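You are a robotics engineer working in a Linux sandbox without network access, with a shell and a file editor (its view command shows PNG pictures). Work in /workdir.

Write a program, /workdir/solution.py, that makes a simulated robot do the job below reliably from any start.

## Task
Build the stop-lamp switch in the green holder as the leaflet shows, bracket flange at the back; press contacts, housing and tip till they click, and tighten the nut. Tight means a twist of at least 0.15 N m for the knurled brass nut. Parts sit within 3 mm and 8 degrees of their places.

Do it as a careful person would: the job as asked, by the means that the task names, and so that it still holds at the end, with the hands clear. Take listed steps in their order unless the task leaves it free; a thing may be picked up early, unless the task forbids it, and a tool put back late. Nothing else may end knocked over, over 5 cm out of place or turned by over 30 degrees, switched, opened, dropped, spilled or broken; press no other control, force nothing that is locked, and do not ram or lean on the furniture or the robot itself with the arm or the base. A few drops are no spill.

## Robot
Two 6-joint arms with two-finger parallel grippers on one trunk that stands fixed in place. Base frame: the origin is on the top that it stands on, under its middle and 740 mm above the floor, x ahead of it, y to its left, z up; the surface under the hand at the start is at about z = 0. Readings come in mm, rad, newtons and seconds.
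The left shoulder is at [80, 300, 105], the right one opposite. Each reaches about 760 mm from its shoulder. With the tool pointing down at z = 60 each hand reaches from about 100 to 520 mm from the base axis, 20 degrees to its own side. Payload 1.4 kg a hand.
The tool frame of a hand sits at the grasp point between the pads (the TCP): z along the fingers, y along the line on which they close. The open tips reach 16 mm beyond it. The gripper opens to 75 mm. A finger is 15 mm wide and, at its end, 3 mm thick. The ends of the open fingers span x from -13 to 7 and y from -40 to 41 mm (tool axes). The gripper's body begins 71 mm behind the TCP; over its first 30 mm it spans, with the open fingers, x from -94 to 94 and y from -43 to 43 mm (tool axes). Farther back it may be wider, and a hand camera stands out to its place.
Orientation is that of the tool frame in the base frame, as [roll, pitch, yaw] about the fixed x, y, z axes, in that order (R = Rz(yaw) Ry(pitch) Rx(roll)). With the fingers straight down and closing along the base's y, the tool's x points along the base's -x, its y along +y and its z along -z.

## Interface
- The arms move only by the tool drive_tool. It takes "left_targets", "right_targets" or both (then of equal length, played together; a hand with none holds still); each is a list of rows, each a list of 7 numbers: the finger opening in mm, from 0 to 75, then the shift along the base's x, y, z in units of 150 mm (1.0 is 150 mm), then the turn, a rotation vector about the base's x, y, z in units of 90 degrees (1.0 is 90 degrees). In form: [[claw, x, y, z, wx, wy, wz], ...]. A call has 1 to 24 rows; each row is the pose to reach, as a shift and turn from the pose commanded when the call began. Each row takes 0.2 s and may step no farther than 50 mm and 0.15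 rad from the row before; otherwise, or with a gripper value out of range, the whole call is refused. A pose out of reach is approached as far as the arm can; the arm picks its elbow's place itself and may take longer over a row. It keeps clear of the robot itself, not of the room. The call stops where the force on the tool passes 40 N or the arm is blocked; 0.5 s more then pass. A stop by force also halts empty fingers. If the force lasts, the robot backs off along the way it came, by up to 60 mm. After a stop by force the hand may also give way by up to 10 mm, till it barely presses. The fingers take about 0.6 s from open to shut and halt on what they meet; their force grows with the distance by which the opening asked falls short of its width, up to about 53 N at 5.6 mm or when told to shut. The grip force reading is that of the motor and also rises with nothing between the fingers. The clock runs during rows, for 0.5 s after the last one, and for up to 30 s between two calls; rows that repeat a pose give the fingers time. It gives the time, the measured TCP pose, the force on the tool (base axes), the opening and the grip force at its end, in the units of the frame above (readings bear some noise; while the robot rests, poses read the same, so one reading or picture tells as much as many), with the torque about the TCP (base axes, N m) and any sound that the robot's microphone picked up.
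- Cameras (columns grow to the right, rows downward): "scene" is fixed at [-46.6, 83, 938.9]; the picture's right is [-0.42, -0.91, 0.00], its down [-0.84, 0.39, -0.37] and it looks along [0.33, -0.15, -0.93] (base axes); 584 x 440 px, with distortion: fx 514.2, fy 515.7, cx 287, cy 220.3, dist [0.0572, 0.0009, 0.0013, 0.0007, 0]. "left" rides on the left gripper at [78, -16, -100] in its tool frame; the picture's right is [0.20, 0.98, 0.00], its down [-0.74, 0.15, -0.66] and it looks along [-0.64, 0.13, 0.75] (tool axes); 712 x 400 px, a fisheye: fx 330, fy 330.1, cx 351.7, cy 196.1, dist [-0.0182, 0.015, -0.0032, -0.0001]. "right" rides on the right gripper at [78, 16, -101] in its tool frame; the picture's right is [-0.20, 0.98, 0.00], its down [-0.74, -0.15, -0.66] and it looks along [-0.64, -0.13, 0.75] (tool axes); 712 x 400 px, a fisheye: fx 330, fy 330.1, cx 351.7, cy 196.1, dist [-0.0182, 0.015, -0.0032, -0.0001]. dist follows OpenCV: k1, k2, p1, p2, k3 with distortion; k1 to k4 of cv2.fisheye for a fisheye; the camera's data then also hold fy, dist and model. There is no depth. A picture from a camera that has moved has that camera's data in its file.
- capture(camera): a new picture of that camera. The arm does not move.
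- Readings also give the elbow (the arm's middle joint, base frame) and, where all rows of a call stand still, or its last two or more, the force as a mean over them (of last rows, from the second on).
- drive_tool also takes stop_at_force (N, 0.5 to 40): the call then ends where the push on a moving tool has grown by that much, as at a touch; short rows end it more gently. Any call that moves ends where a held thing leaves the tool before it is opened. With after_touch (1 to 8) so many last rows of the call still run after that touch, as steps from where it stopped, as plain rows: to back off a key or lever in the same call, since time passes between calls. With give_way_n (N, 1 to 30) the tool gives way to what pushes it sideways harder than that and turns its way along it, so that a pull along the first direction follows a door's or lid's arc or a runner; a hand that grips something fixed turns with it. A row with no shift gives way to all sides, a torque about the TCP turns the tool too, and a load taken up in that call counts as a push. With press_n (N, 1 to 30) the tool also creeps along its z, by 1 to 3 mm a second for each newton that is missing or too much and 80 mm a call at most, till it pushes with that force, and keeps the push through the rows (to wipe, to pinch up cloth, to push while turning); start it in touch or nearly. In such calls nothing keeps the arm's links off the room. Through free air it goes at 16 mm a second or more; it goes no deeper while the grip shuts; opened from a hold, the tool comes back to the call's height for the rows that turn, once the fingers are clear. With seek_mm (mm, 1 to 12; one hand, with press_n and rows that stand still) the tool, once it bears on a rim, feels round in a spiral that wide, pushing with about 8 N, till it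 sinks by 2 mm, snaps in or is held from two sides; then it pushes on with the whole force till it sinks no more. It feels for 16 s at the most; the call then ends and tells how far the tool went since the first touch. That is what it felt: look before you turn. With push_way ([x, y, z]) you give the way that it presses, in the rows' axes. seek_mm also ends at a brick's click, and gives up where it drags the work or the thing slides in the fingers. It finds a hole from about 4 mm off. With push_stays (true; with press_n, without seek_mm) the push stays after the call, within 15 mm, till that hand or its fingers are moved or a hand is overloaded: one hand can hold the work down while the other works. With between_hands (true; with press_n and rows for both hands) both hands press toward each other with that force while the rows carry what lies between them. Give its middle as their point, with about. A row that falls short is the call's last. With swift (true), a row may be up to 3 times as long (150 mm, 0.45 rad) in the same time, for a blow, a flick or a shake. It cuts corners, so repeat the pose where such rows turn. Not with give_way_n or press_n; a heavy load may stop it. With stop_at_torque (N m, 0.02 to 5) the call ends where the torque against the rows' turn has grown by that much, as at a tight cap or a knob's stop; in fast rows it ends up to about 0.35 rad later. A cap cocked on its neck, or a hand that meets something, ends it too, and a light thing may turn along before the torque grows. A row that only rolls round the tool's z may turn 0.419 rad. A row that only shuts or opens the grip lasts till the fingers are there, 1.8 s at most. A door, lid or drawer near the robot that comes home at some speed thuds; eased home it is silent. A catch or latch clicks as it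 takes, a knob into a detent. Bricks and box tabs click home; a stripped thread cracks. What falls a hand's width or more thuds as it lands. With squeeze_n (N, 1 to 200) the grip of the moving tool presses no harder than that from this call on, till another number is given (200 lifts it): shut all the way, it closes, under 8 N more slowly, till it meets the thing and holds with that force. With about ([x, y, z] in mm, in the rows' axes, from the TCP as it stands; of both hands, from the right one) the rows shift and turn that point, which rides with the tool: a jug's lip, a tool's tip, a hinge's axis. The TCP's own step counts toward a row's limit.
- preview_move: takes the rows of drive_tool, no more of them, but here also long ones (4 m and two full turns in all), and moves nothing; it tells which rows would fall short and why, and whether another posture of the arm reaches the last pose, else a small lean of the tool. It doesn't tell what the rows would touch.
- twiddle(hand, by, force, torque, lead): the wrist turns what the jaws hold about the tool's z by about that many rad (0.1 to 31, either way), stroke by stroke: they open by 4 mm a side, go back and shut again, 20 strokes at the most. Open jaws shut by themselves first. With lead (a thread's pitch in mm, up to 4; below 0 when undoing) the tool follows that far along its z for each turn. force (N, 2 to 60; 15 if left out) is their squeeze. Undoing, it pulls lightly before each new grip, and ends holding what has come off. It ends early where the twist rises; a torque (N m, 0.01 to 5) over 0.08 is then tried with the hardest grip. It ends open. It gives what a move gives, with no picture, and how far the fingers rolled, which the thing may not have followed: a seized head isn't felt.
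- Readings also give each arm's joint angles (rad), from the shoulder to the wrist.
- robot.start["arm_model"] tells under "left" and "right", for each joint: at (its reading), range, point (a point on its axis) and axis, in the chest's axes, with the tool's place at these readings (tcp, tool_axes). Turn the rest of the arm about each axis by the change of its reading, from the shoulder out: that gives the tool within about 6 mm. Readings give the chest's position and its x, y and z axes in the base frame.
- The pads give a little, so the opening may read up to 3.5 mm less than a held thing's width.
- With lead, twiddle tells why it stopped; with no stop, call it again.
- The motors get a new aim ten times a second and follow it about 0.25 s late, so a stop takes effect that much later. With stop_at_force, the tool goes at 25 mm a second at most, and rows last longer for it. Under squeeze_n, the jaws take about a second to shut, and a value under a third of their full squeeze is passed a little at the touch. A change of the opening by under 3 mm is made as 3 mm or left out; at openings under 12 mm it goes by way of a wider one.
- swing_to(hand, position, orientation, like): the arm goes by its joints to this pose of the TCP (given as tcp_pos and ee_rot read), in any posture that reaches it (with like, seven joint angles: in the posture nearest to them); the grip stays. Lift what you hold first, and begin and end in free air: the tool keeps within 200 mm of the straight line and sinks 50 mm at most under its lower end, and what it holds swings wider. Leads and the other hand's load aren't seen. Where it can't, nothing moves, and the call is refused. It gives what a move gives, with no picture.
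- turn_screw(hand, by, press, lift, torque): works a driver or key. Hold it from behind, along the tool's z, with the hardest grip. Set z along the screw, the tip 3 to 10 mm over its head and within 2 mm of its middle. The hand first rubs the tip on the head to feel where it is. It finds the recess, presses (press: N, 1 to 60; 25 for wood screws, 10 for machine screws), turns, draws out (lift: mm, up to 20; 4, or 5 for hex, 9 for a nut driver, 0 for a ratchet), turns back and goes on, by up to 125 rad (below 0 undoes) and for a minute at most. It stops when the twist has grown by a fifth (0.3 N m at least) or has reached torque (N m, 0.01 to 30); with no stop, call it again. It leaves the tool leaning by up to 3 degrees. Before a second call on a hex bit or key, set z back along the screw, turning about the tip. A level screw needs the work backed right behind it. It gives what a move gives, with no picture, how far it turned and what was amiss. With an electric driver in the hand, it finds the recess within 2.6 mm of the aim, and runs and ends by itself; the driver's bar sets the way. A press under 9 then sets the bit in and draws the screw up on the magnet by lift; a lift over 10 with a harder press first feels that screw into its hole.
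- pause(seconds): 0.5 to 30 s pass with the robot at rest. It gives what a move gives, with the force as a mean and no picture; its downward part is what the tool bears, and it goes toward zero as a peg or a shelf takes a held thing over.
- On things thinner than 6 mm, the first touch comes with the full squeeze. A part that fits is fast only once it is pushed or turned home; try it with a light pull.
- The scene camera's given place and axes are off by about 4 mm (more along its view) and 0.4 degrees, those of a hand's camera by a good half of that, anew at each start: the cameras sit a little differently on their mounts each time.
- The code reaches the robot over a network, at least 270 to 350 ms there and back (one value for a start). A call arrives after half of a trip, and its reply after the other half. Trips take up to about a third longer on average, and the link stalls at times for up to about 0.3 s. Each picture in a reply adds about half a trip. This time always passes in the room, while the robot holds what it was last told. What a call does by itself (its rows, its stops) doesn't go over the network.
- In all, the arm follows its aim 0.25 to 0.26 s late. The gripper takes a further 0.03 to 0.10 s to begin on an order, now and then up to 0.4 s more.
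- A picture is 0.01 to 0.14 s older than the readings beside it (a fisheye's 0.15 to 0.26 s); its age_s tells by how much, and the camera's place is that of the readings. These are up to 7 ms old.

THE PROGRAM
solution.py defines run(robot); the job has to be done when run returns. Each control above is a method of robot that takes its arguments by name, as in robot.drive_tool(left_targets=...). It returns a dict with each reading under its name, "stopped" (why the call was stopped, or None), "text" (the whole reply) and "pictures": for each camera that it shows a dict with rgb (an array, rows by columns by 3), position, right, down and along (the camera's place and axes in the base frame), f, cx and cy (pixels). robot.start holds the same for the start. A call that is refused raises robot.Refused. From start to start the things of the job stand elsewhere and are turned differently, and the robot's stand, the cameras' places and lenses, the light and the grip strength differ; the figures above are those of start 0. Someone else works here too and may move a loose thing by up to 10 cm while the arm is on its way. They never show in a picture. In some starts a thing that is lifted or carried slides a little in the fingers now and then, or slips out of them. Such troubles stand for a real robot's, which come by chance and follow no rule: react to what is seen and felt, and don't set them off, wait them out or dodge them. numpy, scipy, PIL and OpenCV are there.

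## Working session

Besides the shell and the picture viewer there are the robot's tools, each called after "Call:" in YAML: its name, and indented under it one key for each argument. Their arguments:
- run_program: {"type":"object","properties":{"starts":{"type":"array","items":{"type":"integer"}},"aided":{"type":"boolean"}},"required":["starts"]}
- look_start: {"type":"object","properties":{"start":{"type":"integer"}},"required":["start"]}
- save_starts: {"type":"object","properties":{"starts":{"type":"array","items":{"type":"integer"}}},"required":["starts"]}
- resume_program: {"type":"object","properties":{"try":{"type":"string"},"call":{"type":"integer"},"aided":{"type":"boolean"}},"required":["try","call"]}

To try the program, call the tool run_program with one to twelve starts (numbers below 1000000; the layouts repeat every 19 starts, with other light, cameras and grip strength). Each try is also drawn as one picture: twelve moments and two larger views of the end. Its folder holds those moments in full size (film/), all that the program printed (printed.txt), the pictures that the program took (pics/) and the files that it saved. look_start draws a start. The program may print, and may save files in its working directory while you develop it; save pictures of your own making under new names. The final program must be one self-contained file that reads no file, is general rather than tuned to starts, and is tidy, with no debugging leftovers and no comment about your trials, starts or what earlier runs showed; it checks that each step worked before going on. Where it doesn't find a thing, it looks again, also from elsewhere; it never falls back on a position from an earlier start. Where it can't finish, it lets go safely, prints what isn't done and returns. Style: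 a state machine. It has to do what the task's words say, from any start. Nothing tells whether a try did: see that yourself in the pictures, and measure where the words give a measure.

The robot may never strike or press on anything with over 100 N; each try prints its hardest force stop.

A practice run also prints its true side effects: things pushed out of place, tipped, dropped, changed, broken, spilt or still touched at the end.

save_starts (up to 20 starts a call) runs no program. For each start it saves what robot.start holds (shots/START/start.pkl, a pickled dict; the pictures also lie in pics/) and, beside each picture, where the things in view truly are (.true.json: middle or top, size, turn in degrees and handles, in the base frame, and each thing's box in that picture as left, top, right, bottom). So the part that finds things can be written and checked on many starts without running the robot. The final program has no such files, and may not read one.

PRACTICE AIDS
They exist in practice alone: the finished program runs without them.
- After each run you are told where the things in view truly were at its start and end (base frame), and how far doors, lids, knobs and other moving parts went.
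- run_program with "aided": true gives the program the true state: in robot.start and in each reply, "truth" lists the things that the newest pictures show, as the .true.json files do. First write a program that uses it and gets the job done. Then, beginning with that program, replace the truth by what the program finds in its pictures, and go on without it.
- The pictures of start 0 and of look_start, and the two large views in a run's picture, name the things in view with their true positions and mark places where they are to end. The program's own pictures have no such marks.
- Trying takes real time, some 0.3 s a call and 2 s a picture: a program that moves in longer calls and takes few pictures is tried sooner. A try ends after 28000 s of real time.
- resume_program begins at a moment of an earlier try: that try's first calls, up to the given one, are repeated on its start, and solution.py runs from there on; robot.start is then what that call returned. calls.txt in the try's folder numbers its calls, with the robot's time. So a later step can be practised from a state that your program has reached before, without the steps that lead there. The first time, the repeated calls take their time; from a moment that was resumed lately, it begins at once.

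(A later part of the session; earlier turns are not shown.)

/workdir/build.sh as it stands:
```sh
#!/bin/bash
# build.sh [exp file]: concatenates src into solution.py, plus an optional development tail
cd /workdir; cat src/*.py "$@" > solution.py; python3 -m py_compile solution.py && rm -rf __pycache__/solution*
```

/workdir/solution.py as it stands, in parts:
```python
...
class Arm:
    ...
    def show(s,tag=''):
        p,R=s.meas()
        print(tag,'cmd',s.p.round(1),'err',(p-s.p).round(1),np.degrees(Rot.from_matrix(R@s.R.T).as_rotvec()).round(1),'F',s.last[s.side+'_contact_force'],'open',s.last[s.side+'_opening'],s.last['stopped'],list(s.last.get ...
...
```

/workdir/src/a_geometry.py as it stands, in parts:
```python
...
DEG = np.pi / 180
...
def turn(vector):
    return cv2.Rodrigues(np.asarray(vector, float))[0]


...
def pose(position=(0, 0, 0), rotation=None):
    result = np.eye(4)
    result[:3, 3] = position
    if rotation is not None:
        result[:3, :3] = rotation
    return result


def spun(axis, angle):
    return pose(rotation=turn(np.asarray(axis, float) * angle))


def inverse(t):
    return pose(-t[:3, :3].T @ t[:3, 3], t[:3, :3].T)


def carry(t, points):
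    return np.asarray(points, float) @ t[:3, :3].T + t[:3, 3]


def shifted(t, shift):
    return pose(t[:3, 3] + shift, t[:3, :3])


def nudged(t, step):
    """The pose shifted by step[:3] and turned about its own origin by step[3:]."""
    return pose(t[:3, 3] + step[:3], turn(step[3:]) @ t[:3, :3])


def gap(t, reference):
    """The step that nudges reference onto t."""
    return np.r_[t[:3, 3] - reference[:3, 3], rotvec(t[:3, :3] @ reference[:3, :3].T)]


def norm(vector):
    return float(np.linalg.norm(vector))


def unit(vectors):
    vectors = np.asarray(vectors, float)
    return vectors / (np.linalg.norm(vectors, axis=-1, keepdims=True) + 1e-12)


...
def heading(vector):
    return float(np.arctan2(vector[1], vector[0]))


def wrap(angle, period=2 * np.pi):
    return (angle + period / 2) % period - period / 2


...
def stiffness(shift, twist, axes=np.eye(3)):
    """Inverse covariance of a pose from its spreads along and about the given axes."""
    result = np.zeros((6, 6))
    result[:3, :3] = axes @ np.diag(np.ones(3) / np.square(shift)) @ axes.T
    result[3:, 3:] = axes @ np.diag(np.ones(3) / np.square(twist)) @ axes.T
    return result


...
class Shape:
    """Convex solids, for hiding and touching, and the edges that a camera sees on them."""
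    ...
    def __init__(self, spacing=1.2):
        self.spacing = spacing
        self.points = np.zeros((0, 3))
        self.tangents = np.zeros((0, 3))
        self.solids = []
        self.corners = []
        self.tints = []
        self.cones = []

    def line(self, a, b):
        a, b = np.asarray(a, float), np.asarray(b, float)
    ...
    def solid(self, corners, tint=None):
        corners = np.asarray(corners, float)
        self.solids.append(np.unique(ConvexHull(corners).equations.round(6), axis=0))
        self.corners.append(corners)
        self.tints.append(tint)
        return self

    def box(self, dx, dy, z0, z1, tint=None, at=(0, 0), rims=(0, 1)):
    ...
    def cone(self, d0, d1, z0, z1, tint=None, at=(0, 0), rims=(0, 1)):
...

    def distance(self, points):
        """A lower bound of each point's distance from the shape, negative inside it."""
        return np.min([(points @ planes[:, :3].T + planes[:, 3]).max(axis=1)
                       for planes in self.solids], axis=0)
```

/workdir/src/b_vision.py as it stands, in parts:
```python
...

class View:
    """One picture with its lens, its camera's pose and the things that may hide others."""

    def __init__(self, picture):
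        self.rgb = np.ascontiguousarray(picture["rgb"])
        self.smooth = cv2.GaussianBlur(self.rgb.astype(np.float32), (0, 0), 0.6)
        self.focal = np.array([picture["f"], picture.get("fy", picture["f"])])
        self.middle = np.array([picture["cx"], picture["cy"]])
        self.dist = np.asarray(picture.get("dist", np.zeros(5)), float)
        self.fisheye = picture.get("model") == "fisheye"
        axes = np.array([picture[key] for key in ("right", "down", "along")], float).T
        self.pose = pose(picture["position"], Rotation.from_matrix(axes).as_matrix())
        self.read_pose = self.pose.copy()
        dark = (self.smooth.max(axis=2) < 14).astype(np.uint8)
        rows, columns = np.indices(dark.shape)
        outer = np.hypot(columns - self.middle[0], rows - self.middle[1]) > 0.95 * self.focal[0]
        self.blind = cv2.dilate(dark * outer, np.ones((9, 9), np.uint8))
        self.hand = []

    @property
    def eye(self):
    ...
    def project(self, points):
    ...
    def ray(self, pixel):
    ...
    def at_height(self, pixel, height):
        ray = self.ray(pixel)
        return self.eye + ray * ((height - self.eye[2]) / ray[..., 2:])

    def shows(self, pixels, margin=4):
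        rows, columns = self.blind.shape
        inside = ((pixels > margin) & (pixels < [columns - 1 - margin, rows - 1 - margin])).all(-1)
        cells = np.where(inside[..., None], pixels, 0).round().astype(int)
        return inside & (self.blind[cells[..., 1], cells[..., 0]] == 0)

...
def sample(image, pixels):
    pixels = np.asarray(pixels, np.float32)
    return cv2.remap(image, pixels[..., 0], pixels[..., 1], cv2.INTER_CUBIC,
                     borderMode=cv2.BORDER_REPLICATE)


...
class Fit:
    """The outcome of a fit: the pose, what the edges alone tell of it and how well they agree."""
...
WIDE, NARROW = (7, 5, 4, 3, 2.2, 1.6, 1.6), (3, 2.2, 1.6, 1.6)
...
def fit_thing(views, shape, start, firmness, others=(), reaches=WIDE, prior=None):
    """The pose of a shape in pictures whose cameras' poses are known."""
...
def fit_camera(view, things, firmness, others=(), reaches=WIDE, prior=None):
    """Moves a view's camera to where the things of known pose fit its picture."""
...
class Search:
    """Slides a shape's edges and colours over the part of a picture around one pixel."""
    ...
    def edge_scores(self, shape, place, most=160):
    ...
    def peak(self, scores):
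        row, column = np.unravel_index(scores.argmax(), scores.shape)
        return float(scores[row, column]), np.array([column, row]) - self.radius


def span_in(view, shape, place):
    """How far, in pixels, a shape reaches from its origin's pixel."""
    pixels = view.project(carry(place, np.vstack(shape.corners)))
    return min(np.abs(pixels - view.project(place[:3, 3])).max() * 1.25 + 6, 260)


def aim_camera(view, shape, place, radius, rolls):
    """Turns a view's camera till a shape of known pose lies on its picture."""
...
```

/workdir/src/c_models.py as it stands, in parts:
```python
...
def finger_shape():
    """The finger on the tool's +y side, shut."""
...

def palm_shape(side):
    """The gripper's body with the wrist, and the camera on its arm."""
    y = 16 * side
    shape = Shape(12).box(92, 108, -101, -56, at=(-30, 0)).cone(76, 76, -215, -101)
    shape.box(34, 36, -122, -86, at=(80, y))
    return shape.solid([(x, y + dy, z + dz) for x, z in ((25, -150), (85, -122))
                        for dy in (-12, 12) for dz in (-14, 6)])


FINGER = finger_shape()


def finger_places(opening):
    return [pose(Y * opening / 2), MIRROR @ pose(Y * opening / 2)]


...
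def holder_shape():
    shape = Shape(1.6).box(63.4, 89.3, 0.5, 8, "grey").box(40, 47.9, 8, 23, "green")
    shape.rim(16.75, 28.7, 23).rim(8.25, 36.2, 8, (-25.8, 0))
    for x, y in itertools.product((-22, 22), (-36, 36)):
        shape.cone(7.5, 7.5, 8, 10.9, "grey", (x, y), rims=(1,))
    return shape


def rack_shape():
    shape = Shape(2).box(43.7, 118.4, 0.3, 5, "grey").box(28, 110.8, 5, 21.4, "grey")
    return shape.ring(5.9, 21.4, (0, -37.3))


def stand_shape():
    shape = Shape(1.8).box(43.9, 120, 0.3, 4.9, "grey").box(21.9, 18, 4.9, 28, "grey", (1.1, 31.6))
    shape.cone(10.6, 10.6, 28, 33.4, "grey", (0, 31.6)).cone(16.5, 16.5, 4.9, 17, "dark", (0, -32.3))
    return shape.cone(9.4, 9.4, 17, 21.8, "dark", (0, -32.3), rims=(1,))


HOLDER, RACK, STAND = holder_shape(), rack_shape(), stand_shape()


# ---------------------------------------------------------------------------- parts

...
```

```bash
cd /workdir && cat > src/d_arm.py <<'E'


# ---------------------------------------------------------------------------- arms

JOINTS = [0, 1, 3, 4, 5, 6]
FINGERS_DOWN = np.diag([-1.0, 1, -1])
POSE_WEIGHT = np.array([1, 1, 1, 150, 150, 150])


class Chain:
    """An arm's kinematics, as the robot reads them or with their errors.

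    The errors are the joints' zeros, the sag of three joints, the tool's seat and the base's place.
    """

    SPREAD = np.array([0.03] + [0.035] * 5 + [0.008] * 3 + [1.0] * 3 + [0.004] * 3 + [8.0] * 2)

    def __init__(self, start, side):
        model = start["arm_model"][side]
        chest = np.array(start["chest position"], float).round()
        self.home = np.array(model["at"])[JOINTS]
        self.limits = np.array(model["range"])[JOINTS]
        self.points = np.array(model["point"])[JOINTS] + chest
        self.axes = unit(np.array(model["axis"])[JOINTS])
        self.tool = pose(model["tcp"] + chest,
                         Rotation.from_matrix(np.array(model["tool_axes"]).T).as_matrix())
        self.errors = None

    def links(self, joints):
        """The tool's pose, and each joint's axis and a point on it."""
        rotation, shift, axes, points = np.eye(3), np.zeros(3), [], []
        for axis, point, angle in zip(self.axes, self.points, joints - self.home):
            axes.append(rotation @ axis)
            points.append(rotation @ point + shift)
            rotation = rotation @ turn(axis * angle)
            shift = points[-1] - rotation @ point
        return pose(shift, rotation) @ self.tool, np.array(axes), np.array(points)

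    def plain(self, joints):
        tool, axes, points = self.links(joints)
        return tool, np.vstack([np.cross(axes, tool[:3, 3] - points).T, axes.T])

    def forward(self, joints):
        """The tool's pose and its Jacobian."""
        tool, jacobian = self.plain(joints)
        if self.errors is None:
            return tool, jacobian
        sag = np.r_[0, self.errors[6:9] * jacobian[2, 1:4] / 300, 0, 0]
        tool, jacobian = self.plain(joints + self.errors[:6] + sag)
        tool = tool @ pose(self.errors[9:12], turn(self.errors[12:15]))
        return shifted(tool, np.r_[self.errors[15:], 0]), jacobian

    def guess(self, tool):
        """Joint angles from the arm's build, good enough to start from."""
        base, shoulder, elbow, wrist, cross, flange = self.points
        centre = np.r_[flange[:2], cross[2]]
        aim = carry(tool @ inverse(self.tool), centre) - base
        swing = heading(aim)
        local = turn(-Z * swing) @ tool[:3, :3] @ self.tool[:3, :3].T
        pitch = np.arctan2(local[0, 2], local[2, 2])
        roll, spin = -np.arcsin(np.clip(local[1, 2], -1, 1)), np.arctan2(local[1, 0], local[1, 1])
        aim = np.array([norm(aim[:2]), 0, aim[2]]) + base - shoulder - turn(Y * pitch) @ (centre - wrist)
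        aim, upper, fore = aim[::2], (elbow - shoulder)[::2], (wrist - elbow)[::2]
        a, b = norm(upper), norm(fore)
        bend = np.arccos(np.clip((aim @ aim - a * a - b * b) / (2 * a * b), -1, 1))
        first = heading(upper) - heading(aim) - np.arctan2(b * np.sin(bend), a + b * np.cos(bend))
        second = bend - heading(upper) + heading(fore)
        signs = np.sign((self.axes * [Z, Y, Y, Y, X, Z]).sum(axis=1))
        return self.home + signs * [swing, first, second, wrap(pitch - first - second), roll, spin]

    def solve(self, tool, joints=None):
        """The joint angles for a tool pose, limits aside; None where there are none."""
        joints = self.guess(tool) if joints is None else joints
        for _ in range(10):
            reached, jacobian = self.forward(joints)
            miss = gap(tool, reached) * POSE_WEIGHT
            if np.abs(miss).max() < 0.02:
                return joints
            weighted = jacobian * POSE_WEIGHT[:, None]
            step = np.linalg.solve(weighted.T @ weighted + 4 * np.eye(6), weighted.T @ miss)
            joints = joints + step * min(1, 0.4 / np.abs(step).max())
        return None

    def room(self, joints):
        """How far the joints are from their nearest limit."""
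        if joints is None:
            return -1.0
        return float(min((joints - self.limits[:, 0]).min(), (self.limits[:, 1] - joints).min()))


class Arm:
    """One arm: where its hand truly is, what it was last told, and its moves."""

    LAG = np.array([2, 4, 4, 9, 6, 10]) * 1e-3
    MOST_LAG = np.array([9, 13, 14, 22, 16, 20]) * 1e-3
    RUN_UP = np.array([12, 16, 22, 30, 22, 26]) * 1e-3
    JOINT_STIFFNESS = np.array([80, 80, 80, 10, 10, 10]) * 1e3
    READ_NOISE = 1.5e-3
    MARGIN = 0.04

    def __init__(self, robot, side):
        self.robot, self.side, self.reply = robot, side, robot.start
        self.sign = 1 if side == "right" else -1
        self.told, self.true = Chain(robot.start, side), Chain(robot.start, side)
        self.true.errors = np.zeros(len(Chain.SPREAD))
        self.base = self.told.points[0]
        self.palm = palm_shape(self.sign)
        lens = np.array([[-0.2031, -0.7385, -0.643], [0.9792, -0.1533, -0.1332], [0, -0.6565, 0.7543]])
        if side == "left":
            lens = np.diag([1, -1, 1]) @ lens @ np.diag([-1, 1, 1])
        self.read_mount = pose([78.2, 16.2 * self.sign, -100], Rotation.from_matrix(lens).as_matrix())
        self.mount = shifted(self.read_mount, 1.5 * Z)
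        self.read = self.told.home.copy()
        self.command = self.read.copy()
        self.bias = np.zeros(6)
        self.grip, self.opening = 75.0, 75.0
        self.sightings = []

    @property
    def joints(self):
        return self.read + self.bias

    @property
    def tool(self):
        return self.true.forward(self.joints)[0]

    @property
    def force(self):
        return np.array(self.reply[self.side + "_contact_force"], float)

    def solids(self, tool=None, opening=None):
        tool = self.tool if tool is None else tool
        places = finger_places(self.opening if opening is None else opening)
        return [(FINGER, tool @ place) for place in places] + [(self.palm, tool)]

    def balls(self, joints):
        """Centres of balls that cover the links from the shoulder to the wrist."""
        shoulder, elbow, wrist, cross, flange = self.told.links(joints)[2][1:]
        shares = np.linspace(0, 1, 7)[:, None]
        return np.vstack([shoulder + shares * (elbow - shoulder), elbow + shares * (wrist - elbow),
                          cross, flange])

    def reach(self, tool, joints=None):
        """The joint angles that truly bring the tool to a pose, or None."""
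        if joints is None and self.true.room(self.true.guess(tool)) < -0.2:
            return None
        joints = self.true.solve(tool, joints)
        return joints if self.true.room(joints) > self.MARGIN else None

    def attitude(self, point, spin, lean=0.0, tilt=0.0):
        """A tool orientation, told against the line from the arm's base to a point."""
        return (turn(Z * heading(point - self.base)) @ turn(-Y * lean) @ turn(X * tilt)
                @ turn(Z * spin) @ FINGERS_DOWN)

    # ------------------------------------------------------------------------ seeing

    def take(self, reply):
        self.reply = reply
        self.opening = float(reply[self.side + "_opening"])
        angles = np.array(reply[self.side + "_joint angles"], float)[JOINTS]
        tool = pose(reply[self.side + "_tcp_pos"],
                    Rotation.from_euler("xyz", reply[self.side + "_ee_rot"]).as_matrix())
        solved = self.told.solve(tool, angles)
        self.read = angles if solved is None else (angles + solved) / 2
        return reply

    def look(self):
        """A picture from the hand's camera, placed by the calibrated readings."""
        view = View(self.robot.capture(camera=self.side)["pictures"][self.side])
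        solved = self.told.solve(view.read_pose @ inverse(self.read_mount), self.read)
        if solved is not None:
            self.read = (self.read + solved) / 2
        view.arm, view.joints = self, self.read.copy()
        view.pose = self.tool @ self.mount
        view.hand = self.solids(inverse(self.mount))[:2] + [(CARRIAGE, inverse(self.mount))]
        return view

    def fit_mount(self, views):
        """Finds the camera's seat on the hand from the fingers in (view, opening) pairs."""
        def settle(start):
            place, score = start, 0
            for view, opening in views:
                view.pose, view.hand = place, []
                fingers = [(FINGER, at) for at in finger_places(opening)]
                fit = fit_camera(view, fingers, stiffness(3, 0.003), prior=self.mount)
                place, score = fit.pose, score + fit.agreement
            return score / len(views), place

        starts = [shifted(self.mount, [0, y, z]) for y in (-4, -2, 0, 2, 4) for z in (-4.5, -1.5, 1.5, 4.5)]
        score, self.mount = max(map(settle, starts), key=lambda result: result[0])
        return score

    def calibrate(self):
        """Fits the chain's errors to all sightings of the fixtures."""
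        for robust in (np.inf, 60, 25, 25):
            normal = np.diag(1 / Chain.SPREAD ** 2)
            pull = -normal @ self.true.errors
            for joints, camera, information in self.sightings:
                tool, jacobian = self.true.forward(joints)
                lever = np.eye(6)
                lever[:3, 3:] = np.cross(np.eye(3), camera[:3, 3] - tool[:3, 3]).T
                slopes = lever @ np.c_[jacobian, jacobian[:, 1:4] * jacobian[2, 1:4] / 300,
                                       np.kron(np.eye(2), tool[:3, :3]), np.eye(6)[:, :2]]
                play = slopes[:, :6] * self.READ_NOISE
                weight = np.linalg.inv(np.linalg.inv(information + stiffness(50, 1)) + play @ play.T
                                       + np.linalg.inv(stiffness(0.15, 0.0005)))
                miss = gap(camera, tool @ self.mount)
                weight = weight / (1 + miss @ weight @ miss / robust)
                normal, pull = normal + slopes.T @ weight @ slopes, pull + slopes.T @ weight @ miss
            self.true.errors = self.true.errors + np.linalg.solve(normal, pull)
        self.bias = np.zeros(6)

    def seen_at(self, view):
        """Takes the hand's pose from a view whose camera was fitted to a fixture."""
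        joints = self.true.solve(view.pose @ inverse(self.mount), self.joints)
        if joints is not None:
            self.bias = joints - self.read

    # ------------------------------------------------------------------------ moving

    def rows(self, commands):
        origin = self.told.plain(self.command)[0]
        steps = [gap(self.told.plain(command)[0], origin) for command in commands]
        return [[float(v) for v in (self.grip, *step[:3] / 150, *step[3:] / (np.pi / 2))] for step in steps]

    def send(self, commands, **options):
        """Plays joint commands as rows; False if the robot ended the move early."""
        low, high = self.told.limits[:, 0] + 0.004, self.told.limits[:, 1] - 0.004
        commands = [np.clip(command, low, high) for command in commands]
        for first in range(0, len(commands), 20):
            batch = commands[first:first + 20]
            reply = self.robot.drive_tool(**{self.side + "_targets": self.rows(batch)}, **options)
            self.take(reply)
            self.command = batch[-1]
            if reply["stopped"]:
                self.command = self.read.copy()
                return False
        return True

    def spread(self, commands, pace):
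        """Fills in rows between the commands, so that no row is longer than pace."""
        rows, last = [], self.command
        for command in commands:
            moves = np.array([self.told.plain(last + share * (command - last))[1] @ (command - last)
                              for share in (0, 0.5, 1)])
            count = int(np.ceil(max(np.linalg.norm(moves[:, :3], axis=1).max() / pace,
                                    np.linalg.norm(moves[:, 3:], axis=1).max() / 0.13,
                                    np.abs(command - last)[:3].max() / 0.1, 1e-3)))
            rows += [last + (command - last) * (i + 1) / count for i in range(count)]
            last = command
        return rows

    def anchor(self):
        """In free air the command lies near the reading; mends the record where it doesn't."""
        lag = self.command - self.read
        if (np.abs(lag) > self.MOST_LAG).any():
            print("anchor", self.side, (lag * 1e3).round(1), self.reply["text"][:200])
            self.command = self.read + np.clip(lag, -self.LAG, self.LAG)

    def travel(self, waypoints, pace=36):
        """Goes through joint waypoints in free air."""
        self.bias = np.zeros(6)
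        rows = self.spread(waypoints, pace)
        done = self.send(rows + [rows[-1]])
        self.anchor()
        return done

    def line(self, tool, stride=4):
        """Joint waypoints along the straight line to a pose, or None if it leaves the reach."""
        start, joints, waypoints = self.tool, self.joints, []
        step = gap(tool, start)
        count = int(np.ceil(max(norm(step[:3]) / stride, norm(step[3:]) / 0.06, 1e-3)))
        for index in range(count):
            joints = self.true.solve(nudged(start, step * (index + 1) / count), joints)
            if self.true.room(joints) < -0.03:
                return None
            waypoints.append(joints)
        return waypoints

    def load(self, joints, force):
        """How far the command must lead the joints for the tool to push with a force."""
        return self.true.forward(joints)[1][:3].T @ force / self.JOINT_STIFFNESS

    def set_grip(self, opening, **options):
        self.grip = float(np.clip(opening, 0, 75))
        return self.send([self.command] * 3, **options)
E
python3 - <<'E'
s=open('/workdir/src/c_models.py').read()
a=s.index('def palm_shape(side):');b=s.index('def finger_places')
s=s[:a]+'''def palm_shape(side):
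    """The gripper's body with the wrist, and the camera on its arm."""
    y = 16 * side
    shape = Shape(12).box(96, 108, -71, -56, at=(-32, 0)).box(110, 100, -101, -71, at=(-39, 0))
    shape.cone(76, 76, -150, -101, at=(-44, 0)).box(34, 36, -122, -86, at=(80, y))
    return shape.solid([(x, y + dy, z + dz) for x, z in ((-10, -135), (70, -122))
                        for dy in (-12, 12) for dz in (-14, 6)])


FINGER = finger_shape()
CARRIAGE = Shape(20).box(100, 140, -101, -52, at=(-40, 0))
LINK_RADIUS = 45


'''+s[b:]
s=s.replace('''HOLDER, RACK, STAND = holder_shape(), rack_shape(), stand_shape()
''','''HOLDER, RACK, STAND = holder_shape(), rack_shape(), stand_shape()
MAST = Shape(10).cone(108, 108, 0, 14).box(70, 70, 14, 90).cone(56, 56, 90, 700)
FOOT = Shape(10).box(76, 204, 0, 12).cone(100, 100, 12, 110)
''')
open('/workdir/src/c_models.py','w').write(s)
s=open('/workdir/src/a_geometry.py').read()
s=s.replace('''    def distance(self, points):''','''    def skin(self, spacing):
        """Points all over the solids' surfaces, about that far apart."""
        if spacing not in self.skins:
            points = []
            for corners in self.corners:
                for a, b, c in corners[ConvexHull(corners).simplices]:
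                    count = int(2 * max(norm(b - a), norm(c - a), norm(c - b)) / spacing) + 1
                    i, j = np.tril_indices(count + 1)
                    points.append(a + (np.outer(i - j, b - a) + np.outer(j, c - a)) / count)
            points = np.vstack(self.corners + points)
            _, first = np.unique(np.floor(points / spacing), axis=0, return_index=True)
            self.skins[spacing] = np.unique(np.vstack(self.corners + [points[first]]), axis=0)
        return self.skins[spacing]

    def distance(self, points):''').replace('''        self.cones = []
''','''        self.cones = []
        self.skins = {}
''')
open('/workdir/src/a_geometry.py','w').write(s)
s=open('/workdir/src/b_vision.py').read()
s=s.replace('''        self.hand = []

''','''        self.hand, self.arm, self.joints = [], None, None
        self.tints = tint_maps(self.smooth)

''',1).replace('''class View:''','''def band(values, low, high, soft):
    return (np.minimum(values - low, high - values) / soft + 0.5).clip(0, 1)


def tint_maps(rgb):
    """For each colour of the bench, how surely each pixel has it."""
    logs = np.log(rgb + 4)
    red, blue = logs[..., 0] - logs[..., 1], logs[..., 2] - logs[..., 1]
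    table = band(red, -0.9, -0.36, 0.08) * band(blue, 0.06, 0.34, 0.06) * band(logs[..., 1], 3.5, 9, 0.3)
    level = np.median(logs[..., 1][table > 0.5]) if (table > 0.5).any() else 4.9
    bright = logs.max(axis=2) - level
    plain = band(red, -0.33, 0.25, 0.1) * band(blue, -0.28, 0.28, 0.1)
    maps = {"table": table,
            "green": band(red, -2, -0.2, 0.1) * band(blue, -2, -0.08, 0.1),
            "blue": band(blue, 0.42, 9, 0.1),
            "yellow": band(red, -0.14, 0.55, 0.1) * band(blue, -9, -0.28, 0.1),
            "red": band(red, 0.55, 9, 0.15),
            "white": plain * band(bright, -0.45, 9, 0.3),
            "grey": plain * band(bright, -1.1, 9, 0.3),
            "dark": band(red, -0.6, 0.4, 0.1) * band(blue, -0.35, 0.4, 0.1) * band(bright, -9, -0.5, 0.4)}
    return {name: image.astype(np.float32) for name, image in maps.items()}


class View:''')
open('/workdir/src/b_vision.py','w').write(s)
E
cat > src/e_bench.py <<'E'


# ---------------------------------------------------------------------------- the bench

class Floor:
    """Where the cameras have seen bare table, and how high whatever covers the rest may be."""

    CELL = 4
    CORNER = np.array([-120, -640])

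    def __init__(self):
        self.free = np.zeros((210, 320), bool)
        self.cells = np.dstack([*np.indices(self.free.shape)]) * self.CELL + self.CORNER
        self.heights = np.zeros(self.free.shape, np.float32)

    def carve(self, view):
        points = np.dstack([self.cells, np.zeros(self.free.shape)])
        pixels = view.project(points)
        rays = unit(points - view.eye)
        bare = sample(cv2.erode(view.tints["table"], np.ones((3, 3))), pixels) > 0.6
        self.free |= bare & view.shows(pixels) & (rays[..., 2] < -0.45) & (rays @ view.pose[:3, 2] > 0.3)

    def outline(self, shape, place, grow):
        """The cells under a shape."""
        mask = np.zeros(self.free.shape, np.uint8)
        for corners in shape.corners:
            hull = cv2.convexHull(np.float32(carry(place, corners)[:, :2] - self.CORNER)[:, ::-1] / self.CELL)
            cv2.fillConvexPoly(mask, hull.round().astype(np.int32), 1)
        return cv2.distanceTransform(1 - mask, cv2.DIST_L2, 3) <= grow / self.CELL

    def explain(self, shape, place):
        top = min(60, carry(place, np.vstack(shape.corners))[:, 2].max())
        self.free |= self.outline(shape, place, 7 + 0.25 * top)

    def update(self, behind):
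        """Large covered patches are the leaflets, leaning back from x = behind on, or the wall."""
        covered = cv2.morphologyEx(np.uint8(~self.free), cv2.MORPH_OPEN, np.ones((3, 3), np.uint8))
        large = cv2.morphologyEx(covered, cv2.MORPH_OPEN, np.ones((15, 15), np.uint8)) > 0
        large = (cv2.dilate(np.uint8(large), np.ones((7, 7), np.uint8)) & covered) > 0
        leaning = large & (self.cells[..., 0] > behind)
        run = np.zeros(self.free.shape)
        for row in range(1, len(run)):
            run[row] = (run[row - 1] + self.CELL) * leaning[row]
        wall = (np.cumsum(~large, axis=1) == 0) & (self.cells[..., 1] < -420)
        self.small = (covered > 0) & ~large
        self.heights = np.where(wall, 600, np.maximum(run * 1.45, 36 * self.small)).clip(0, 600)
        self.heights = np.where(wall, 600, np.minimum(self.heights, 290)).astype(np.float32)
        self.levels = np.r_[5:45:10, 50:300:15]
        self.gaps = np.array([cv2.distanceTransform(np.uint8(self.heights < level), cv2.DIST_L2, 5)
                              for level in self.levels]) * self.CELL - self.CELL / 2

    def distance(self, points):
        """About how far the points are from the things that no model explains."""
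        row, column = ((points[:, :2] - self.CORNER) / self.CELL).round().astype(int).T
        aside = self.gaps[:, row.clip(0, len(self.free) - 1), column.clip(0, self.free.shape[1] - 1)]
        above = points[:, 2] - self.levels[:, None] - 5
        return np.where(aside > 0, np.hypot(aside, above.clip(0)), above).min(axis=0)


class Bench:
    """The two arms, all that is known to stand on the table, and safe ways between it."""

    def __init__(self, robot):
        self.robot = robot
        self.right, self.left = Arm(robot, "right"), Arm(robot, "left")
        self.floor = Floor()
        self.things = {"mast": (MAST, pose())}
        for arm in (self.right, self.left):
            self.things[arm.side + " foot"] = (FOOT, pose([*arm.base[:2], 0]))
        self.held = {}

    @property
    def holder(self):
        return self.things["holder"][1]

    def other(self, arm):
        return self.left if arm is self.right else self.right

    def put(self, name, shape, place):
        self.things[name] = (shape, place)

    def near(self, point, radius, skip=()):
        return [(shape, place) for name, (shape, place) in self.things.items() if name not in skip
                and shape.distance(carry(inverse(place), [point]))[0] < radius]

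    def distance(self, points, skip=(), limit=60):
        """The least distance of some points from the things on the table, the table aside."""
        middle = points.mean(axis=0)
        radius = np.linalg.norm(points - middle, axis=1).max()
        return min([limit, self.floor.distance(points).min()]
                   + [shape.distance(carry(inverse(place), points)).min()
                      for shape, place in self.near(middle, radius + limit, skip)])

    def clearance(self, arm, joints, opening=None, skip=(), with_load=True):
        """How far an arm in a posture keeps from the table, the things and the other arm."""
        tool = arm.true.forward(joints)[0]
        solids = arm.solids(tool, opening)
        if with_load and arm.side in self.held:
            shape, grip = self.held[arm.side]
            solids.append((shape, tool @ grip))
        hand = np.vstack([carry(place, shape.skin(18 if shape is arm.palm else 9)) for shape, place in solids])
        balls, other = arm.balls(joints)[3:], self.other(arm)
        others = other.balls(other.joints)
        gaps = [hand[:, 2].min(), self.distance(hand, skip),
                self.distance(balls, (arm.side + " foot",), 100) - LINK_RADIUS,
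                cKDTree(others).query(hand)[0].min() - LINK_RADIUS - 15,
                cKDTree(others).query(balls)[0].min() - 2 * LINK_RADIUS - 15]
        if norm(other.tool[:3, 3] - tool[:3, 3]) < 420:
            for shape, place in other.solids():
                gaps.append(shape.distance(carry(inverse(place), hand)).min() - 15)
                gaps.append(shape.distance(carry(inverse(place), balls)).min() - LINK_RADIUS - 15)
        return float(min(gaps))

    def raised(self, arm, joints, rise, inward=0):
        """A posture with the hand higher and nearer the arm's base, leaning if it has to."""
        tool = arm.true.forward(joints)[0]
        radial = unit((tool[:3, 3] - arm.base) * [1, 1, 0])
        for lean in np.arange(0, 60, 4) * DEG:
            aim = nudged(tool, np.r_[rise * Z - inward * radial, np.cross(radial, Z) * lean])
            result = arm.true.solve(aim, joints)
            if arm.true.room(result) > 0.02:
                return result
        return None

    def path_clear(self, arm, waypoints, margin, opening=None):
        """Whether the way keeps the margin; near its ends, as much of it as they have."""
        postures = [waypoints[0]]
        for a, b in zip(waypoints, waypoints[1:]):
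            count = int(np.abs((b - a) * [450, 400, 350, 250, 200, 130]).max() / 14) + 1
            postures += [a + (b - a) * (i + 1) / count for i in range(count)]
        ends = [self.clearance(arm, joints, opening) for joints in (postures[0], postures[-1])]
        count = len(postures) - 1
        for index in sorted(range(1, count), key=lambda i: -(i & -i)):
            needed = min(margin, ends[0] + 2 * index - 3, ends[1] + 2 * (count - index) - 3)
            if self.clearance(arm, postures[index], opening) < needed:
                return False
        return True

    def route(self, arm, goal, margin=14, start=None):
        """Joint waypoints from where the arm is to a posture, over and round the things."""
        start = arm.joints if start is None else start
        if self.path_clear(arm, [start, goal], margin):
            return [goal]
        heights = [arm.true.forward(joints)[0][2, 3] for joints in (start, goal)]
        for inward, level in itertools.product((0, 60, 130), (70, 100, 130, 165, 210)):
            vias = []
            for joints, height in zip((start, goal), heights):
                top = self.raised(arm, joints, max(level - height, 0))
                radius = norm((arm.true.forward(joints)[0][:3, 3] - arm.base)[:2])
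                pull = min(inward, radius - 200)
                vias.append([top, self.raised(arm, top, 0, pull)] if pull > 0 and top is not None else [top])
            path = vias[0] + vias[1][::-1] + [goal]
            if all(joints is not None for joints in path) and self.path_clear(arm, [start] + path, margin):
                return path
        return None

    def go(self, arm, goal, margin=14):
        for slack in (1, 0.5):
            path = self.route(arm, goal, margin * slack)
            if path is not None:
                return arm.travel(path)
        return False

    def outlook(self, arm, target, distance, spin=0.0, tilt=0.0, lean=0.0, sight=(0, -0.25, 1)):
        """A free posture in which the camera sees a point in the given direction of its own."""
        for extra in np.arange(0, 55, 4) * DEG:
            rotation = arm.attitude(target, spin, lean + extra, tilt)
            eye = target - distance * rotation @ arm.mount[:3, :3] @ unit(sight)
            joints = arm.reach(pose(eye - rotation @ arm.mount[:3, 3], rotation))
            if joints is not None and self.clearance(arm, joints) > 18:
                return joints
        return None
E
cat > src/f_find.py <<'E'


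# ---------------------------------------------------------------------------- finding things

def lying_flat(shift, yaw):
    """Firmness of a pose that may slide and turn on the table."""
    return stiffness([shift, shift, 0.05], [0.001, 0.001, yaw])


def blobs(view, tint, height, smallest, largest):
    """Places of the patches of a colour whose area, in mm^2 at that height, is in a range."""
    mask = np.uint8(view.tints[tint] > 0.5)
    _, _, stats, centres = cv2.connectedComponentsWithStats(mask)
    found = []
    for area, pixel in zip(stats[1:, 4], centres[1:]):
        if area >= 3 and view.ray(pixel)[2] < -0.35:
            point = view.at_height(pixel, height)
            if smallest <= area * (norm(point - view.eye) / view.focal[0]) ** 2 <= largest:
                found.append(point)
    return found


def holder_candidates(view):
    """Poses of the holder that the scene picture allows, the likeliest first."""
    fits = []
    for point in blobs(view, "green", 20, 400, 4500):
        if not 120 < point[0] < 520 or abs(point[1]) > 450:
            continue
        place = pose(point * [1, 1, 0])
        pixel = view.project(place[:3, 3])
        search = Search(view, pixel, 12, span_in(view, HOLDER, place))
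        tries = [(*search.peak(search.edge_scores(HOLDER, place @ spun(Z, yaw))), yaw)
                 for yaw in np.arange(-45, 46, 5) * DEG]
        score, shift, yaw = max(tries, key=lambda t: t[0])
        start = pose(view.at_height(pixel + shift, 0), turn(Z * yaw))
        fit = fit_thing([view], HOLDER, start, lying_flat(5, 0.1), reaches=NARROW)
        fits.append((score + fit.agreement, fit.pose))
    return sorted(fits, key=lambda f: -f[0])
E
python3 - <<'E'
from dev import *
class R: pass
for n in range(19):
    st=pickle.load(open(f'shots/{n}/start.pkl','rb'));t=time.time()
    c=holder_candidates(View(st['pictures']['scene']))
    print(n,[(round(s,2),p[:2,3].round(),round(heading(p[:,0])/DEG,1)) for s,p in c],round(time.time()-t,1))
rng=np.random.default_rng(0)
for side in('right','left'):
    c=Chain(st,side);E=[];bad=0;t=time.time()
    for i in range(300):
        q=c.home+rng.uniform(-1,1,6)*[1,.6,.6,.7,.9,1.9];T=c.plain(q)[0]
        if norm((T[:3,3]-c.points[0])[:2])<150:continue
        E.append(np.abs(c.guess(T)-q));s=c.solve(T);bad+=s is None or np.abs(s-q).max()>.01
    print(np.percentile(E,95,axis=0),bad,len(E),(time.time()-t)/len(E))
print(st['arm_model']['left'])
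E
```

```text
0 [(1.47, array([320., -82.]), 0.0), (1.0, array([ 508., -181.]), -11.2)] 0.2
1 [(1.47, array([316., -86.]), 0.3), (0.79, array([ 476., -216.]), -30.5), (0.73, array([511., -23.]), -13.1)] 0.3
2 [(1.35, array([323., -81.]), 0.2), (0.97, array([ 510., -261.]), -15.1), (0.59, array([524., -76.]), -0.5), (0.54, array([365., 389.]), -5.4)] 0.3
3 [(1.51, array([319., -84.]), 0.4), (0.76, array([364., 387.]), -0.9), (0.67, array([264., 370.]), 4.9)] 0.3
4 [(1.47, array([309., -84.]), 0.4), (0.84, array([ 440., -294.]), -15.8), (0.47, array([348., 380.]), 3.8)] 0.2
5 [(1.3, array([320., -81.]), -0.2)] 0.1
6 [(1.44, array([264., -73.]), 0.1), (0.72, array([213., 464.]), -0.3)] 0.2
7 [(1.5, array([316., -81.]), -0.0), (0.8, array([364., 387.]), 0.6), (0.74, array([275., 387.]), 1.3), (0.58, array([367., 409.]), -0.2)] 0.3
8 [(1.54, array([314., -83.]), 0.2), (0.96, array([ 503., -136.]), -1.2), (0.71, array([491.,  33.]), 3.7), (0.7, array([355., 384.]), -0.9), (0.64, array([262., 376.]), 4.9), (0.5, array([365., 414.]), 3.5)] 0.5
9 [(1.53, array([319., -81.]), -0.3)] 0.1
10 [(1.43, array([320., -80.]), -0.1)] 0.1
11 [(1.39, array([313., -80.]), -0.5), (0.67, array([264., 428.]), -5.4)] 0.2
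12 [(1.52, array([ 316., -185.]), -0.1), (0.72, array([ 474., -315.]), -34.6), (0.66, array([ 492., -120.]), -8.2), (0.43, array([367., 264.]), 4.4)] 0.3
13 [(1.47, array([324., -95.]), 0.3), (0.67, array([ 469., -316.]), -40.0)] 0.2
14 [(1.55, array([315., -80.]), -0.3), (0.88, array([ 509., -228.]), -15.5), (0.53, array([375., 382.]), 5.1)] 0.3
15 [(1.46, array([322., -77.]), -0.4), (0.87, array([ 471., -285.]), -11.8)] 0.2
16 [(1.53, array([313., -73.]), 0.2), (1.01, array([ 472., -218.]), -10.2), (0.66, array([358., 392.]), -1.3), (0.47, array([272., 392.]), 0.7)] 0.4
17 [(1.45, array([267., -83.]), 0.2), (0.77, array([227., 432.]), 0.3), (0.73, array([214., 394.]), -0.4), (0.71, array([313., 445.]), 9.7)] 0.3
18 [(1.53, array([314., -83.]), 0.2), (1.01, array([ 500., -277.]), -16.1), (0.57, array([492., -96.]), -4.0)] 0.3
[0.01 0.01 0.01 0.01 0.01 0.01] 0 297 0.0007008550945757214
[0.01 0.01 0.02 0.02 0.02 0.01] 0 294 0.0007938633159715302
{'at': [0.00489, 0.42935, 0.0, 1.31912, 1.38527, 1.56294, 0.01449], 'range': [[-2.58309, 3.01942], [-1.53589, 2.05949], [0.0, 0.0], [0.03491, 3.05433], [-1.53589, 1.53589], [0.03491, 3.10669], [-2.05949, 2.05949]], 'point': [[60.0, 300.0, -40.9], [80.0, 299.9, 0.0], [80.0, 299.9, 0.0], [189.9, 299.3, 240.1], [441.7, 298.1, 255.8], [481.7, 297.9, 182.1], [442.5, 297.8, 146.5]], 'axis': [[0.0, 0.0, -1.0], [0.005, 1.0, 0.0], [0.0, 0.0, 0.0], [0.005, 1.0, 0.0], [0.005, 1.0, 0.0], [1.0, -0.005, 0.0078], [-0.0078, 0.0078, 0.9999]], 'slides': [False, False, False, False, False, False, False], 'tcp': [399.5, 296.4, 15.2], 'tool_axes': [[-0.9999, -0.0095, -0.0077], [-0.0094, 0.9999, -0.0079], [0.0078, -0.0078, -0.9999]]}
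```

```bash
cd /workdir && cat >> src/f_find.py <<'E'


def register(bench, view, rough=False, sighting=True):
    """Fits a hand camera's pose to the fixtures in its picture; False if they don't show."""
    names = [name for name in ("holder", "rack", "stand") if name in bench.things]
    fixtures = [bench.things[name] for name in names if norm(bench.things[name][1][:3, 3] - view.eye) < 330]
    others = [thing for name, thing in bench.things.items() if name not in names] + bench.hands(view)
    if not fixtures:
        return False
    prior, fits = view.pose, []
    for depth in (0, -7, 7) if rough else (0,):
        view.pose = shifted(prior, depth * unit(bench.holder[:3, 3] - prior[:3, 3]))
        if rough:
            aim_camera(view, HOLDER, bench.holder, 56, np.arange(-8, 9, 2) * DEG)
        firmness = stiffness(12, 0.06) if rough else stiffness(2, 0.01)
        fits.append(fit_camera(view, fixtures, firmness, others))
    fit = max(fits, key=lambda f: f.agreement)
    view.fit = fit
    view.registered = fit.agreement > 0.55 and fit.count > 90
    view.pose = fit.pose if view.registered else prior
    if view.registered and sighting:
        view.arm.sightings.append((view.joints, fit.pose, fit.information))
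    return view.registered
E
python3 - <<'E'
s=open('/workdir/src/e_bench.py').read()
s=s.replace('''        self.held = {}
''','''        self.held = {}
        self.ceiling = 55
''').replace('gaps = [hand[:, 2].min(), self','gaps = [hand[:, 2].min() - self.ceiling, self')
s=s.replace('''    def near(self, point''','''    def hands(self, view):
        """The hands, other than the camera's own, that may hide things in a view."""
        return [solid for arm in (self.right, self.left) if arm is not view.arm for solid in arm.solids()]

    def near(self, point''')
open('/workdir/src/e_bench.py','w').write(s)
s=open('/workdir/src/b_vision.py').read()
s=s.replace('''self.hand, self.arm, self.joints = [], None, None
''','''self.hand, self.arm, self.joints, self.registered = [], None, None, False
''')
open('/workdir/src/b_vision.py','w').write(s)
E
cat > src/g_setup.py <<'E'


# ---------------------------------------------------------------------------- getting ready

class Trouble(Exception):
    """A step could not be done."""


CALIBRATION_LOOKS = [(250, 0, 0, 0, 0), (230, 50, 0, 0, 0.3), (200, 95, 0, 0, 0), (190, 20, 22, 10, -0.4),
                     (190, -45, 0, 0, -0.3), (200, -95, 0, 0, 0), (180, -20, -22, 10, 0.4), (180, 0, 0, 25, 0)]


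def scene_view(bench):
    return View(bench.robot.capture(camera="scene")["pictures"]["scene"])


def park(bench, arm):
    """Draws a hand back toward its own base."""
    point = arm.base * [1, 1, 0] + [190, -60 * arm.sign * (arm is bench.left), 125]
    goal = arm.reach(pose(point, arm.attitude(point, 0)))
    return bench.go(arm, goal) if "holder" in bench.things else arm.travel([goal])


def fit_mounts(bench):
    for arm in (bench.right, bench.left):
        views = [(View(bench.robot.start["pictures"][arm.side]), arm.opening)]
        park(bench, arm)
        views.append((arm.look(), arm.opening))
        score = arm.fit_mount(views)
        print(arm.side, "mount", round(score, 2), arm.mount[:3, 3].round(2))


def calibrate(bench, arm, views):
    """Looks at the holder from many postures to learn the arm's errors."""
    for distance, spin, tilt, lean, aside in CALIBRATION_LOOKS:
        goal = bench.outlook(arm, carry(bench.holder, 15 * Z), distance, spin * DEG * arm.sign,
                             tilt * DEG, lean * DEG, (aside, -0.22, 1))
        if goal is None or not bench.go(arm, goal):
            print("no look", arm.side, spin, goal)
            continue
        view = arm.look()
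        before = view.pose
        if (len(arm.sightings) > 3 and register(bench, view)) or register(bench, view, rough=True):
            arm.calibrate()
        print(arm.side, spin, view.registered, round(view.fit.agreement, 2), view.fit.count,
              (gap(view.pose, before) * [1, 1, 1, 57, 57, 57]).round(1))
        views.append(view)
    return len(arm.sightings) >= 4


def survey(bench, arm, views):
    """Looks over the arm's half of the table."""
    centre = bench.holder[:3, 3]
    rows = (-270, -140, -10) if arm is bench.right else (120, 250)
    for index, y in enumerate(rows):
        for x in (130, 260, 390)[::1 if index % 2 == 0 else -1]:
            target = np.array([x, centre[1] + y, 0])
            for spin in ((60, 100, 0, -60) if x < 200 else (0, 50, -50, 100)):
                goal = bench.outlook(arm, target, 225, spin * DEG * arm.sign, sight=(0, -0.15, 1))
                if goal is not None and bench.go(arm, goal):
                    view = arm.look()
                    before = view.pose
                    register(bench, view)
                    print(arm.side, target.round(), spin, view.registered,
                          (gap(view.pose, before) * [1, 1, 1, 57, 57, 57]).round(1))
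                    views.append(view)
                    break
            else:
                print("no survey", target)
E
cat > exp/save.py <<'E'


import pickle, os, time
np.set_printoptions(precision=2, suppress=True, linewidth=170)
def view_data(v):
    return dict(rgb=v.rgb, f=v.focal[0], fy=v.focal[1], cx=v.middle[0], cy=v.middle[1], dist=v.dist, model="fisheye" if v.fisheye else "x",
                position=v.read_pose[:3, 3], right=v.read_pose[:3, 0], down=v.read_pose[:3, 1], along=v.read_pose[:3, 2],
                pose=v.pose, side=v.arm.side if v.arm else None, joints=v.joints, registered=v.registered, hand=[t for s, t in v.hand])
def arm_data(a):
    return dict(errors=a.true.errors, **{k: getattr(a, k) for k in ("mount", "read", "command", "bias", "grip", "opening", "sightings")})
E
cat > exp/e1.py <<'E'
def run(robot):
    print(os.getcwd(), os.path.exists('/workdir/src'))
    t0 = time.process_time()
    b = Bench(robot); views = []
    fit_mounts(b)
    sv = scene_view(b); views.append(sv)
    b.put("holder", HOLDER, holder_candidates(sv)[0][1])
    for v in (sv, View(robot.start["pictures"]["scene"])): b.floor.carve(v)
    for s, p in b.things.values(): b.floor.explain(s, p)
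    b.floor.update(b.holder[0, 3] + 50)
    for arm in (b.left, b.right):
        calibrate(b, arm, views)
        for v in views[1:]:
            if v.registered: b.floor.carve(v)
        b.floor.update(b.holder[0, 3] + 50)
        survey(b, arm, views)
        arm.calibrate(); print(arm.side, arm.true.errors * ([1e3] * 9 + [1] * 3 + [1e3] * 3 + [1, 1]))
        park(b, arm)
    print("cpu", time.process_time() - t0, "t", b.right.reply["t"])
    pickle.dump(dict(start={k: v for k, v in robot.start.items() if k != "pictures"}, holder=b.holder, views=[view_data(v) for v in views],
                     arms={a.side: arm_data(a) for a in (b.left, b.right)}, free=b.floor.free), open("state.pkl", "wb"))
E
./build.sh exp/save.py exp/e1.py && cat > fake.py <<'E'
# kinematic stand-in for the robot: checks rows, no real pictures
from dev import *
class Fake:
    class Refused(Exception): pass
    def __init__(s,n):
        s.start=pickle.load(open(f'/workdir/shots/{n}/start.pkl','rb'));s.ch={k:Chain(s.start,k) for k in('left','right')}
        s.q={k:c.home.copy() for k,c in s.ch.items()};s.g={k:75. for k in s.q};s.t=0;s.calls=0
    def reply(s):
        r=dict(t=s.t,stopped=None,text='')
        for k,c in s.ch.items():
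            T=c.plain(s.q[k])[0];r.update({k+'_tcp_pos':T[:3,3],k+'_ee_rot':Rotation.from_matrix(T[:3,:3]).as_euler('xyz'),k+'_opening':s.g[k],k+'_joint angles':np.insert(s.q[k],2,0),k+'_contact_force':[0,0,0]})
        return r
    def drive_tool(s,**kw):
        s.calls+=1
        for k in s.q:
            rows=kw.get(k+'_targets')
            if not rows: continue
            assert len(rows)<=24
            T0=last=s.ch[k].plain(s.q[k])[0]
            for r in rows:
                T=nudged(T0,np.r_[np.array(r[1:4])*150,np.array(r[4:])*np.pi/2]);g=gap(T,last);last=T
                assert norm(g[:3])<=50 and norm(g[3:])<=.15,g
                s.q[k]=s.ch[k].solve(T,s.q[k]);s.g[k]=r[0];s.t+=.2
        return s.reply()
    def capture(s,camera):
        p=dict(s.start['pictures'][camera])
        if camera!='scene':
            T=s.ch[camera].plain(s.q[camera])[0]@Arm(s,camera).read_mount
            p.update(position=T[:3,3],right=T[:3,0],down=T[:3,1],along=T[:3,2])
        return dict(pictures={camera:p})
E
cd /tmp && python3 - <<'E'
import sys;sys.path.insert(0,'/workdir')
from fake import *
exec(open('/workdir/solution.py').read())
def register(b,v,rough=False,sighting=True): v.fit=Fit(v.pose,np.eye(6),0,0);return False
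for n in(0,12): run(Fake(n))
E
```

```text
/tmp True
right mount 0.67 [ 76.62  19.69 -95.84]
left mount 0.62 [  76.62  -17.26 -102.43]
left 0 False 0 0 [0. 0. 0. 0. 0. 0.]
left 50 False 0 0 [0. 0. 0. 0. 0. 0.]
no look left 95 None
no look left 20 None
no look left -45 None
no look left -95 None
no look left -20 None
no look left 0 None
no survey [130.    38.32   0.  ]
no survey [260.    38.32   0.  ]
no survey [390.    38.32   0.  ]
no survey [390.   168.32   0.  ]
no survey [260.   168.32   0.  ]
no survey [130.   168.32   0.  ]
left [0. 0. 0. 0. 0. 0. 0. 0. 0. 0. 0. 0. 0. 0. 0. 0. 0.]
right 0 False 0 0 [0. 0. 0. 0. 0. 0.]
right 50 False 0 0 [0. 0. 0. 0. 0. 0.]
right 95 False 0 0 [0. 0. 0. 0. 0. 0.]
no look right 20 None
no look right -45 None
right -95 False 0 0 [0. 0. 0. 0. 0. 0.]
no look right -20 None
no look right 0 None
no survey [ 130.   -351.68    0.  ]
no survey [ 260.   -351.68    0.  ]
no survey [ 390.   -351.68    0.  ]
right [ 390. -222.    0.] 0 False [0. 0. 0. 0. 0. 0.]
right [ 260. -222.    0.] 0 False [0. 0. 0. 0. 0. 0.]
no survey [ 130.   -221.68    0.  ]
right [130. -92.   0.] 60 False [0. 0. 0. 0. 0. 0.]
right [260. -92.   0.] 0 False [0. 0. 0. 0. 0. 0.]
right [390. -92.   0.] 0 False [0. 0. 0. 0. 0. 0.]
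right [0. 0. 0. 0. 0. 0. 0. 0. 0. 0. 0. 0. 0. 0. 0. 0. 0.]
cpu 5.5440369480000005 t 34.59999999999995
/tmp True
right mount 0.69 [  78.59   15.53 -102.02]
left mount 0.67 [  78.38  -13.6  -101.52]
left 0 False 0 0 [0. 0. 0. 0. 0. 0.]
no look left 50 None
no look left 95 None
no look left 20 None
no look left -45 None
no look left -95 None
no look left -20 None
no look left 0 None
no survey [130.   -65.31   0.  ]
no survey [260.   -65.31   0.  ]
no survey [390.   -65.31   0.  ]
no survey [390.    64.69   0.  ]
no survey [260.    64.69   0.  ]
no survey [130.    64.69   0.  ]
left [0. 0. 0. 0. 0. 0. 0. 0. 0. 0. 0. 0. 0. 0. 0. 0. 0.]
right 0 False 0 0 [0. 0. 0. 0. 0. 0.]
right 50 False 0 0 [0. 0. 0. 0. 0. 0.]
no look right 95 None
no look right 20 None
no look right -45 None
no look right -95 None
no look right -20 None
no look right 0 None
no survey [ 130.   -455.31    0.  ]
no survey [ 260.   -455.31    0.  ]
no survey [ 390.   -455.31    0.  ]
no survey [ 390.   -325.31    0.  ]
no survey [ 260.   -325.31    0.  ]
no survey [ 130.   -325.31    0.  ]
no survey [ 130.   -195.31    0.  ]
no survey [ 260.   -195.31    0.  ]
no survey [ 390.   -195.31    0.  ]
right [0. 0. 0. 0. 0. 0. 0. 0. 0. 0. 0. 0. 0. 0. 0. 0. 0.]
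cpu 6.008547492000001 t 16.599999999999973
```

```bash
cd /workdir && python3 - <<'E'
from fake import *
ims=[]
for n in(0,12):
    b=Bench(Fake(n));park(b,b.left);park(b,b.right)
    sv=scene_view(b);b.put("holder", HOLDER, holder_candidates(sv)[0][1]);b.floor.carve(sv)
    for s, p in b.things.values(): b.floor.explain(s, p)
    b.floor.update(b.holder[0, 3] + 50)
    ims.append(cv2.resize(np.uint8((b.floor.heights[::-1,::-1]*.8+40*~b.floor.free[::-1,::-1]).clip(0,255)),None,fx=2,fy=2,interpolation=0))
    arm=b.right
    for distance, spin, tilt, lean, aside in CALIBRATION_LOOKS:
        target=carry(b.holder,15*Z)
        for extra in np.arange(0,55,4)*DEG:
            rotation = arm.attitude(target, spin*DEG, lean*DEG + extra, tilt*DEG)
            eye = target - distance * rotation @ arm.mount[:3, :3] @ unit((aside,-.22,1))
            T=pose(eye - rotation @ arm.mount[:3, 3], rotation);j=arm.reach(T)
            if j is not None:
                hand=np.vstack([carry(p,s.skin(9)) for s,p in arm.solids(T)])
                print(spin,extra/DEG,T[:3,3],round(b.clearance(arm,j)),hand[:,2].min().round(),b.floor.distance(hand).min().round(),b.floor.distance(arm.balls(j)[3:]).min().round());break
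cv2.imwrite('v/a.png',np.hstack(ims))
E
```

```text
0 0.0 [ 285.   -100.6   135.93] 55 120.0 84.0 166.0
50 0.0 [ 378.23 -120.17  110.22] 39 94.0 56.0 170.0
95 0.0 [328.93 -95.03  92.04] 21 76.0 47.0 167.0
20 0.0 [271.91 -68.02  89.3 ] 6 61.0 56.0 160.0
-45 0.0 [328.33 -28.35  76.54] 6 61.0 21.0 177.0
-95 0.0 [313.85 -67.    92.04] 21 76.0 55.0 162.0
-20 0.0 [ 306.46 -136.52   73.84] -9 46.0 36.0 158.0
0 0.0 [ 295.72 -100.49   66.27] -6 49.0 23.0 138.0
0 0.0 [ 276.73 -193.91  135.93] 55 120.0 85.0 145.0
50 0.0 [ 361.07 -238.19  110.23] 39 94.0 55.0 145.0
95 0.0 [ 320.51 -200.55   92.04] 21 76.0 47.0 144.0
20 0.0 [ 273.04 -158.99   89.3 ] 6 61.0 44.0 134.0
-45 0.0 [ 338.15 -136.24   76.55] 6 61.0 25.0 152.0
-95 0.0 [ 313.66 -169.47   92.04] 21 76.0 62.0 141.0
-20 0.0 [ 287.57 -234.32   73.84] -9 46.0 28.0 128.0
0 0.0 [ 287.08 -196.73   66.27] -6 49.0 33.0 104.0
```

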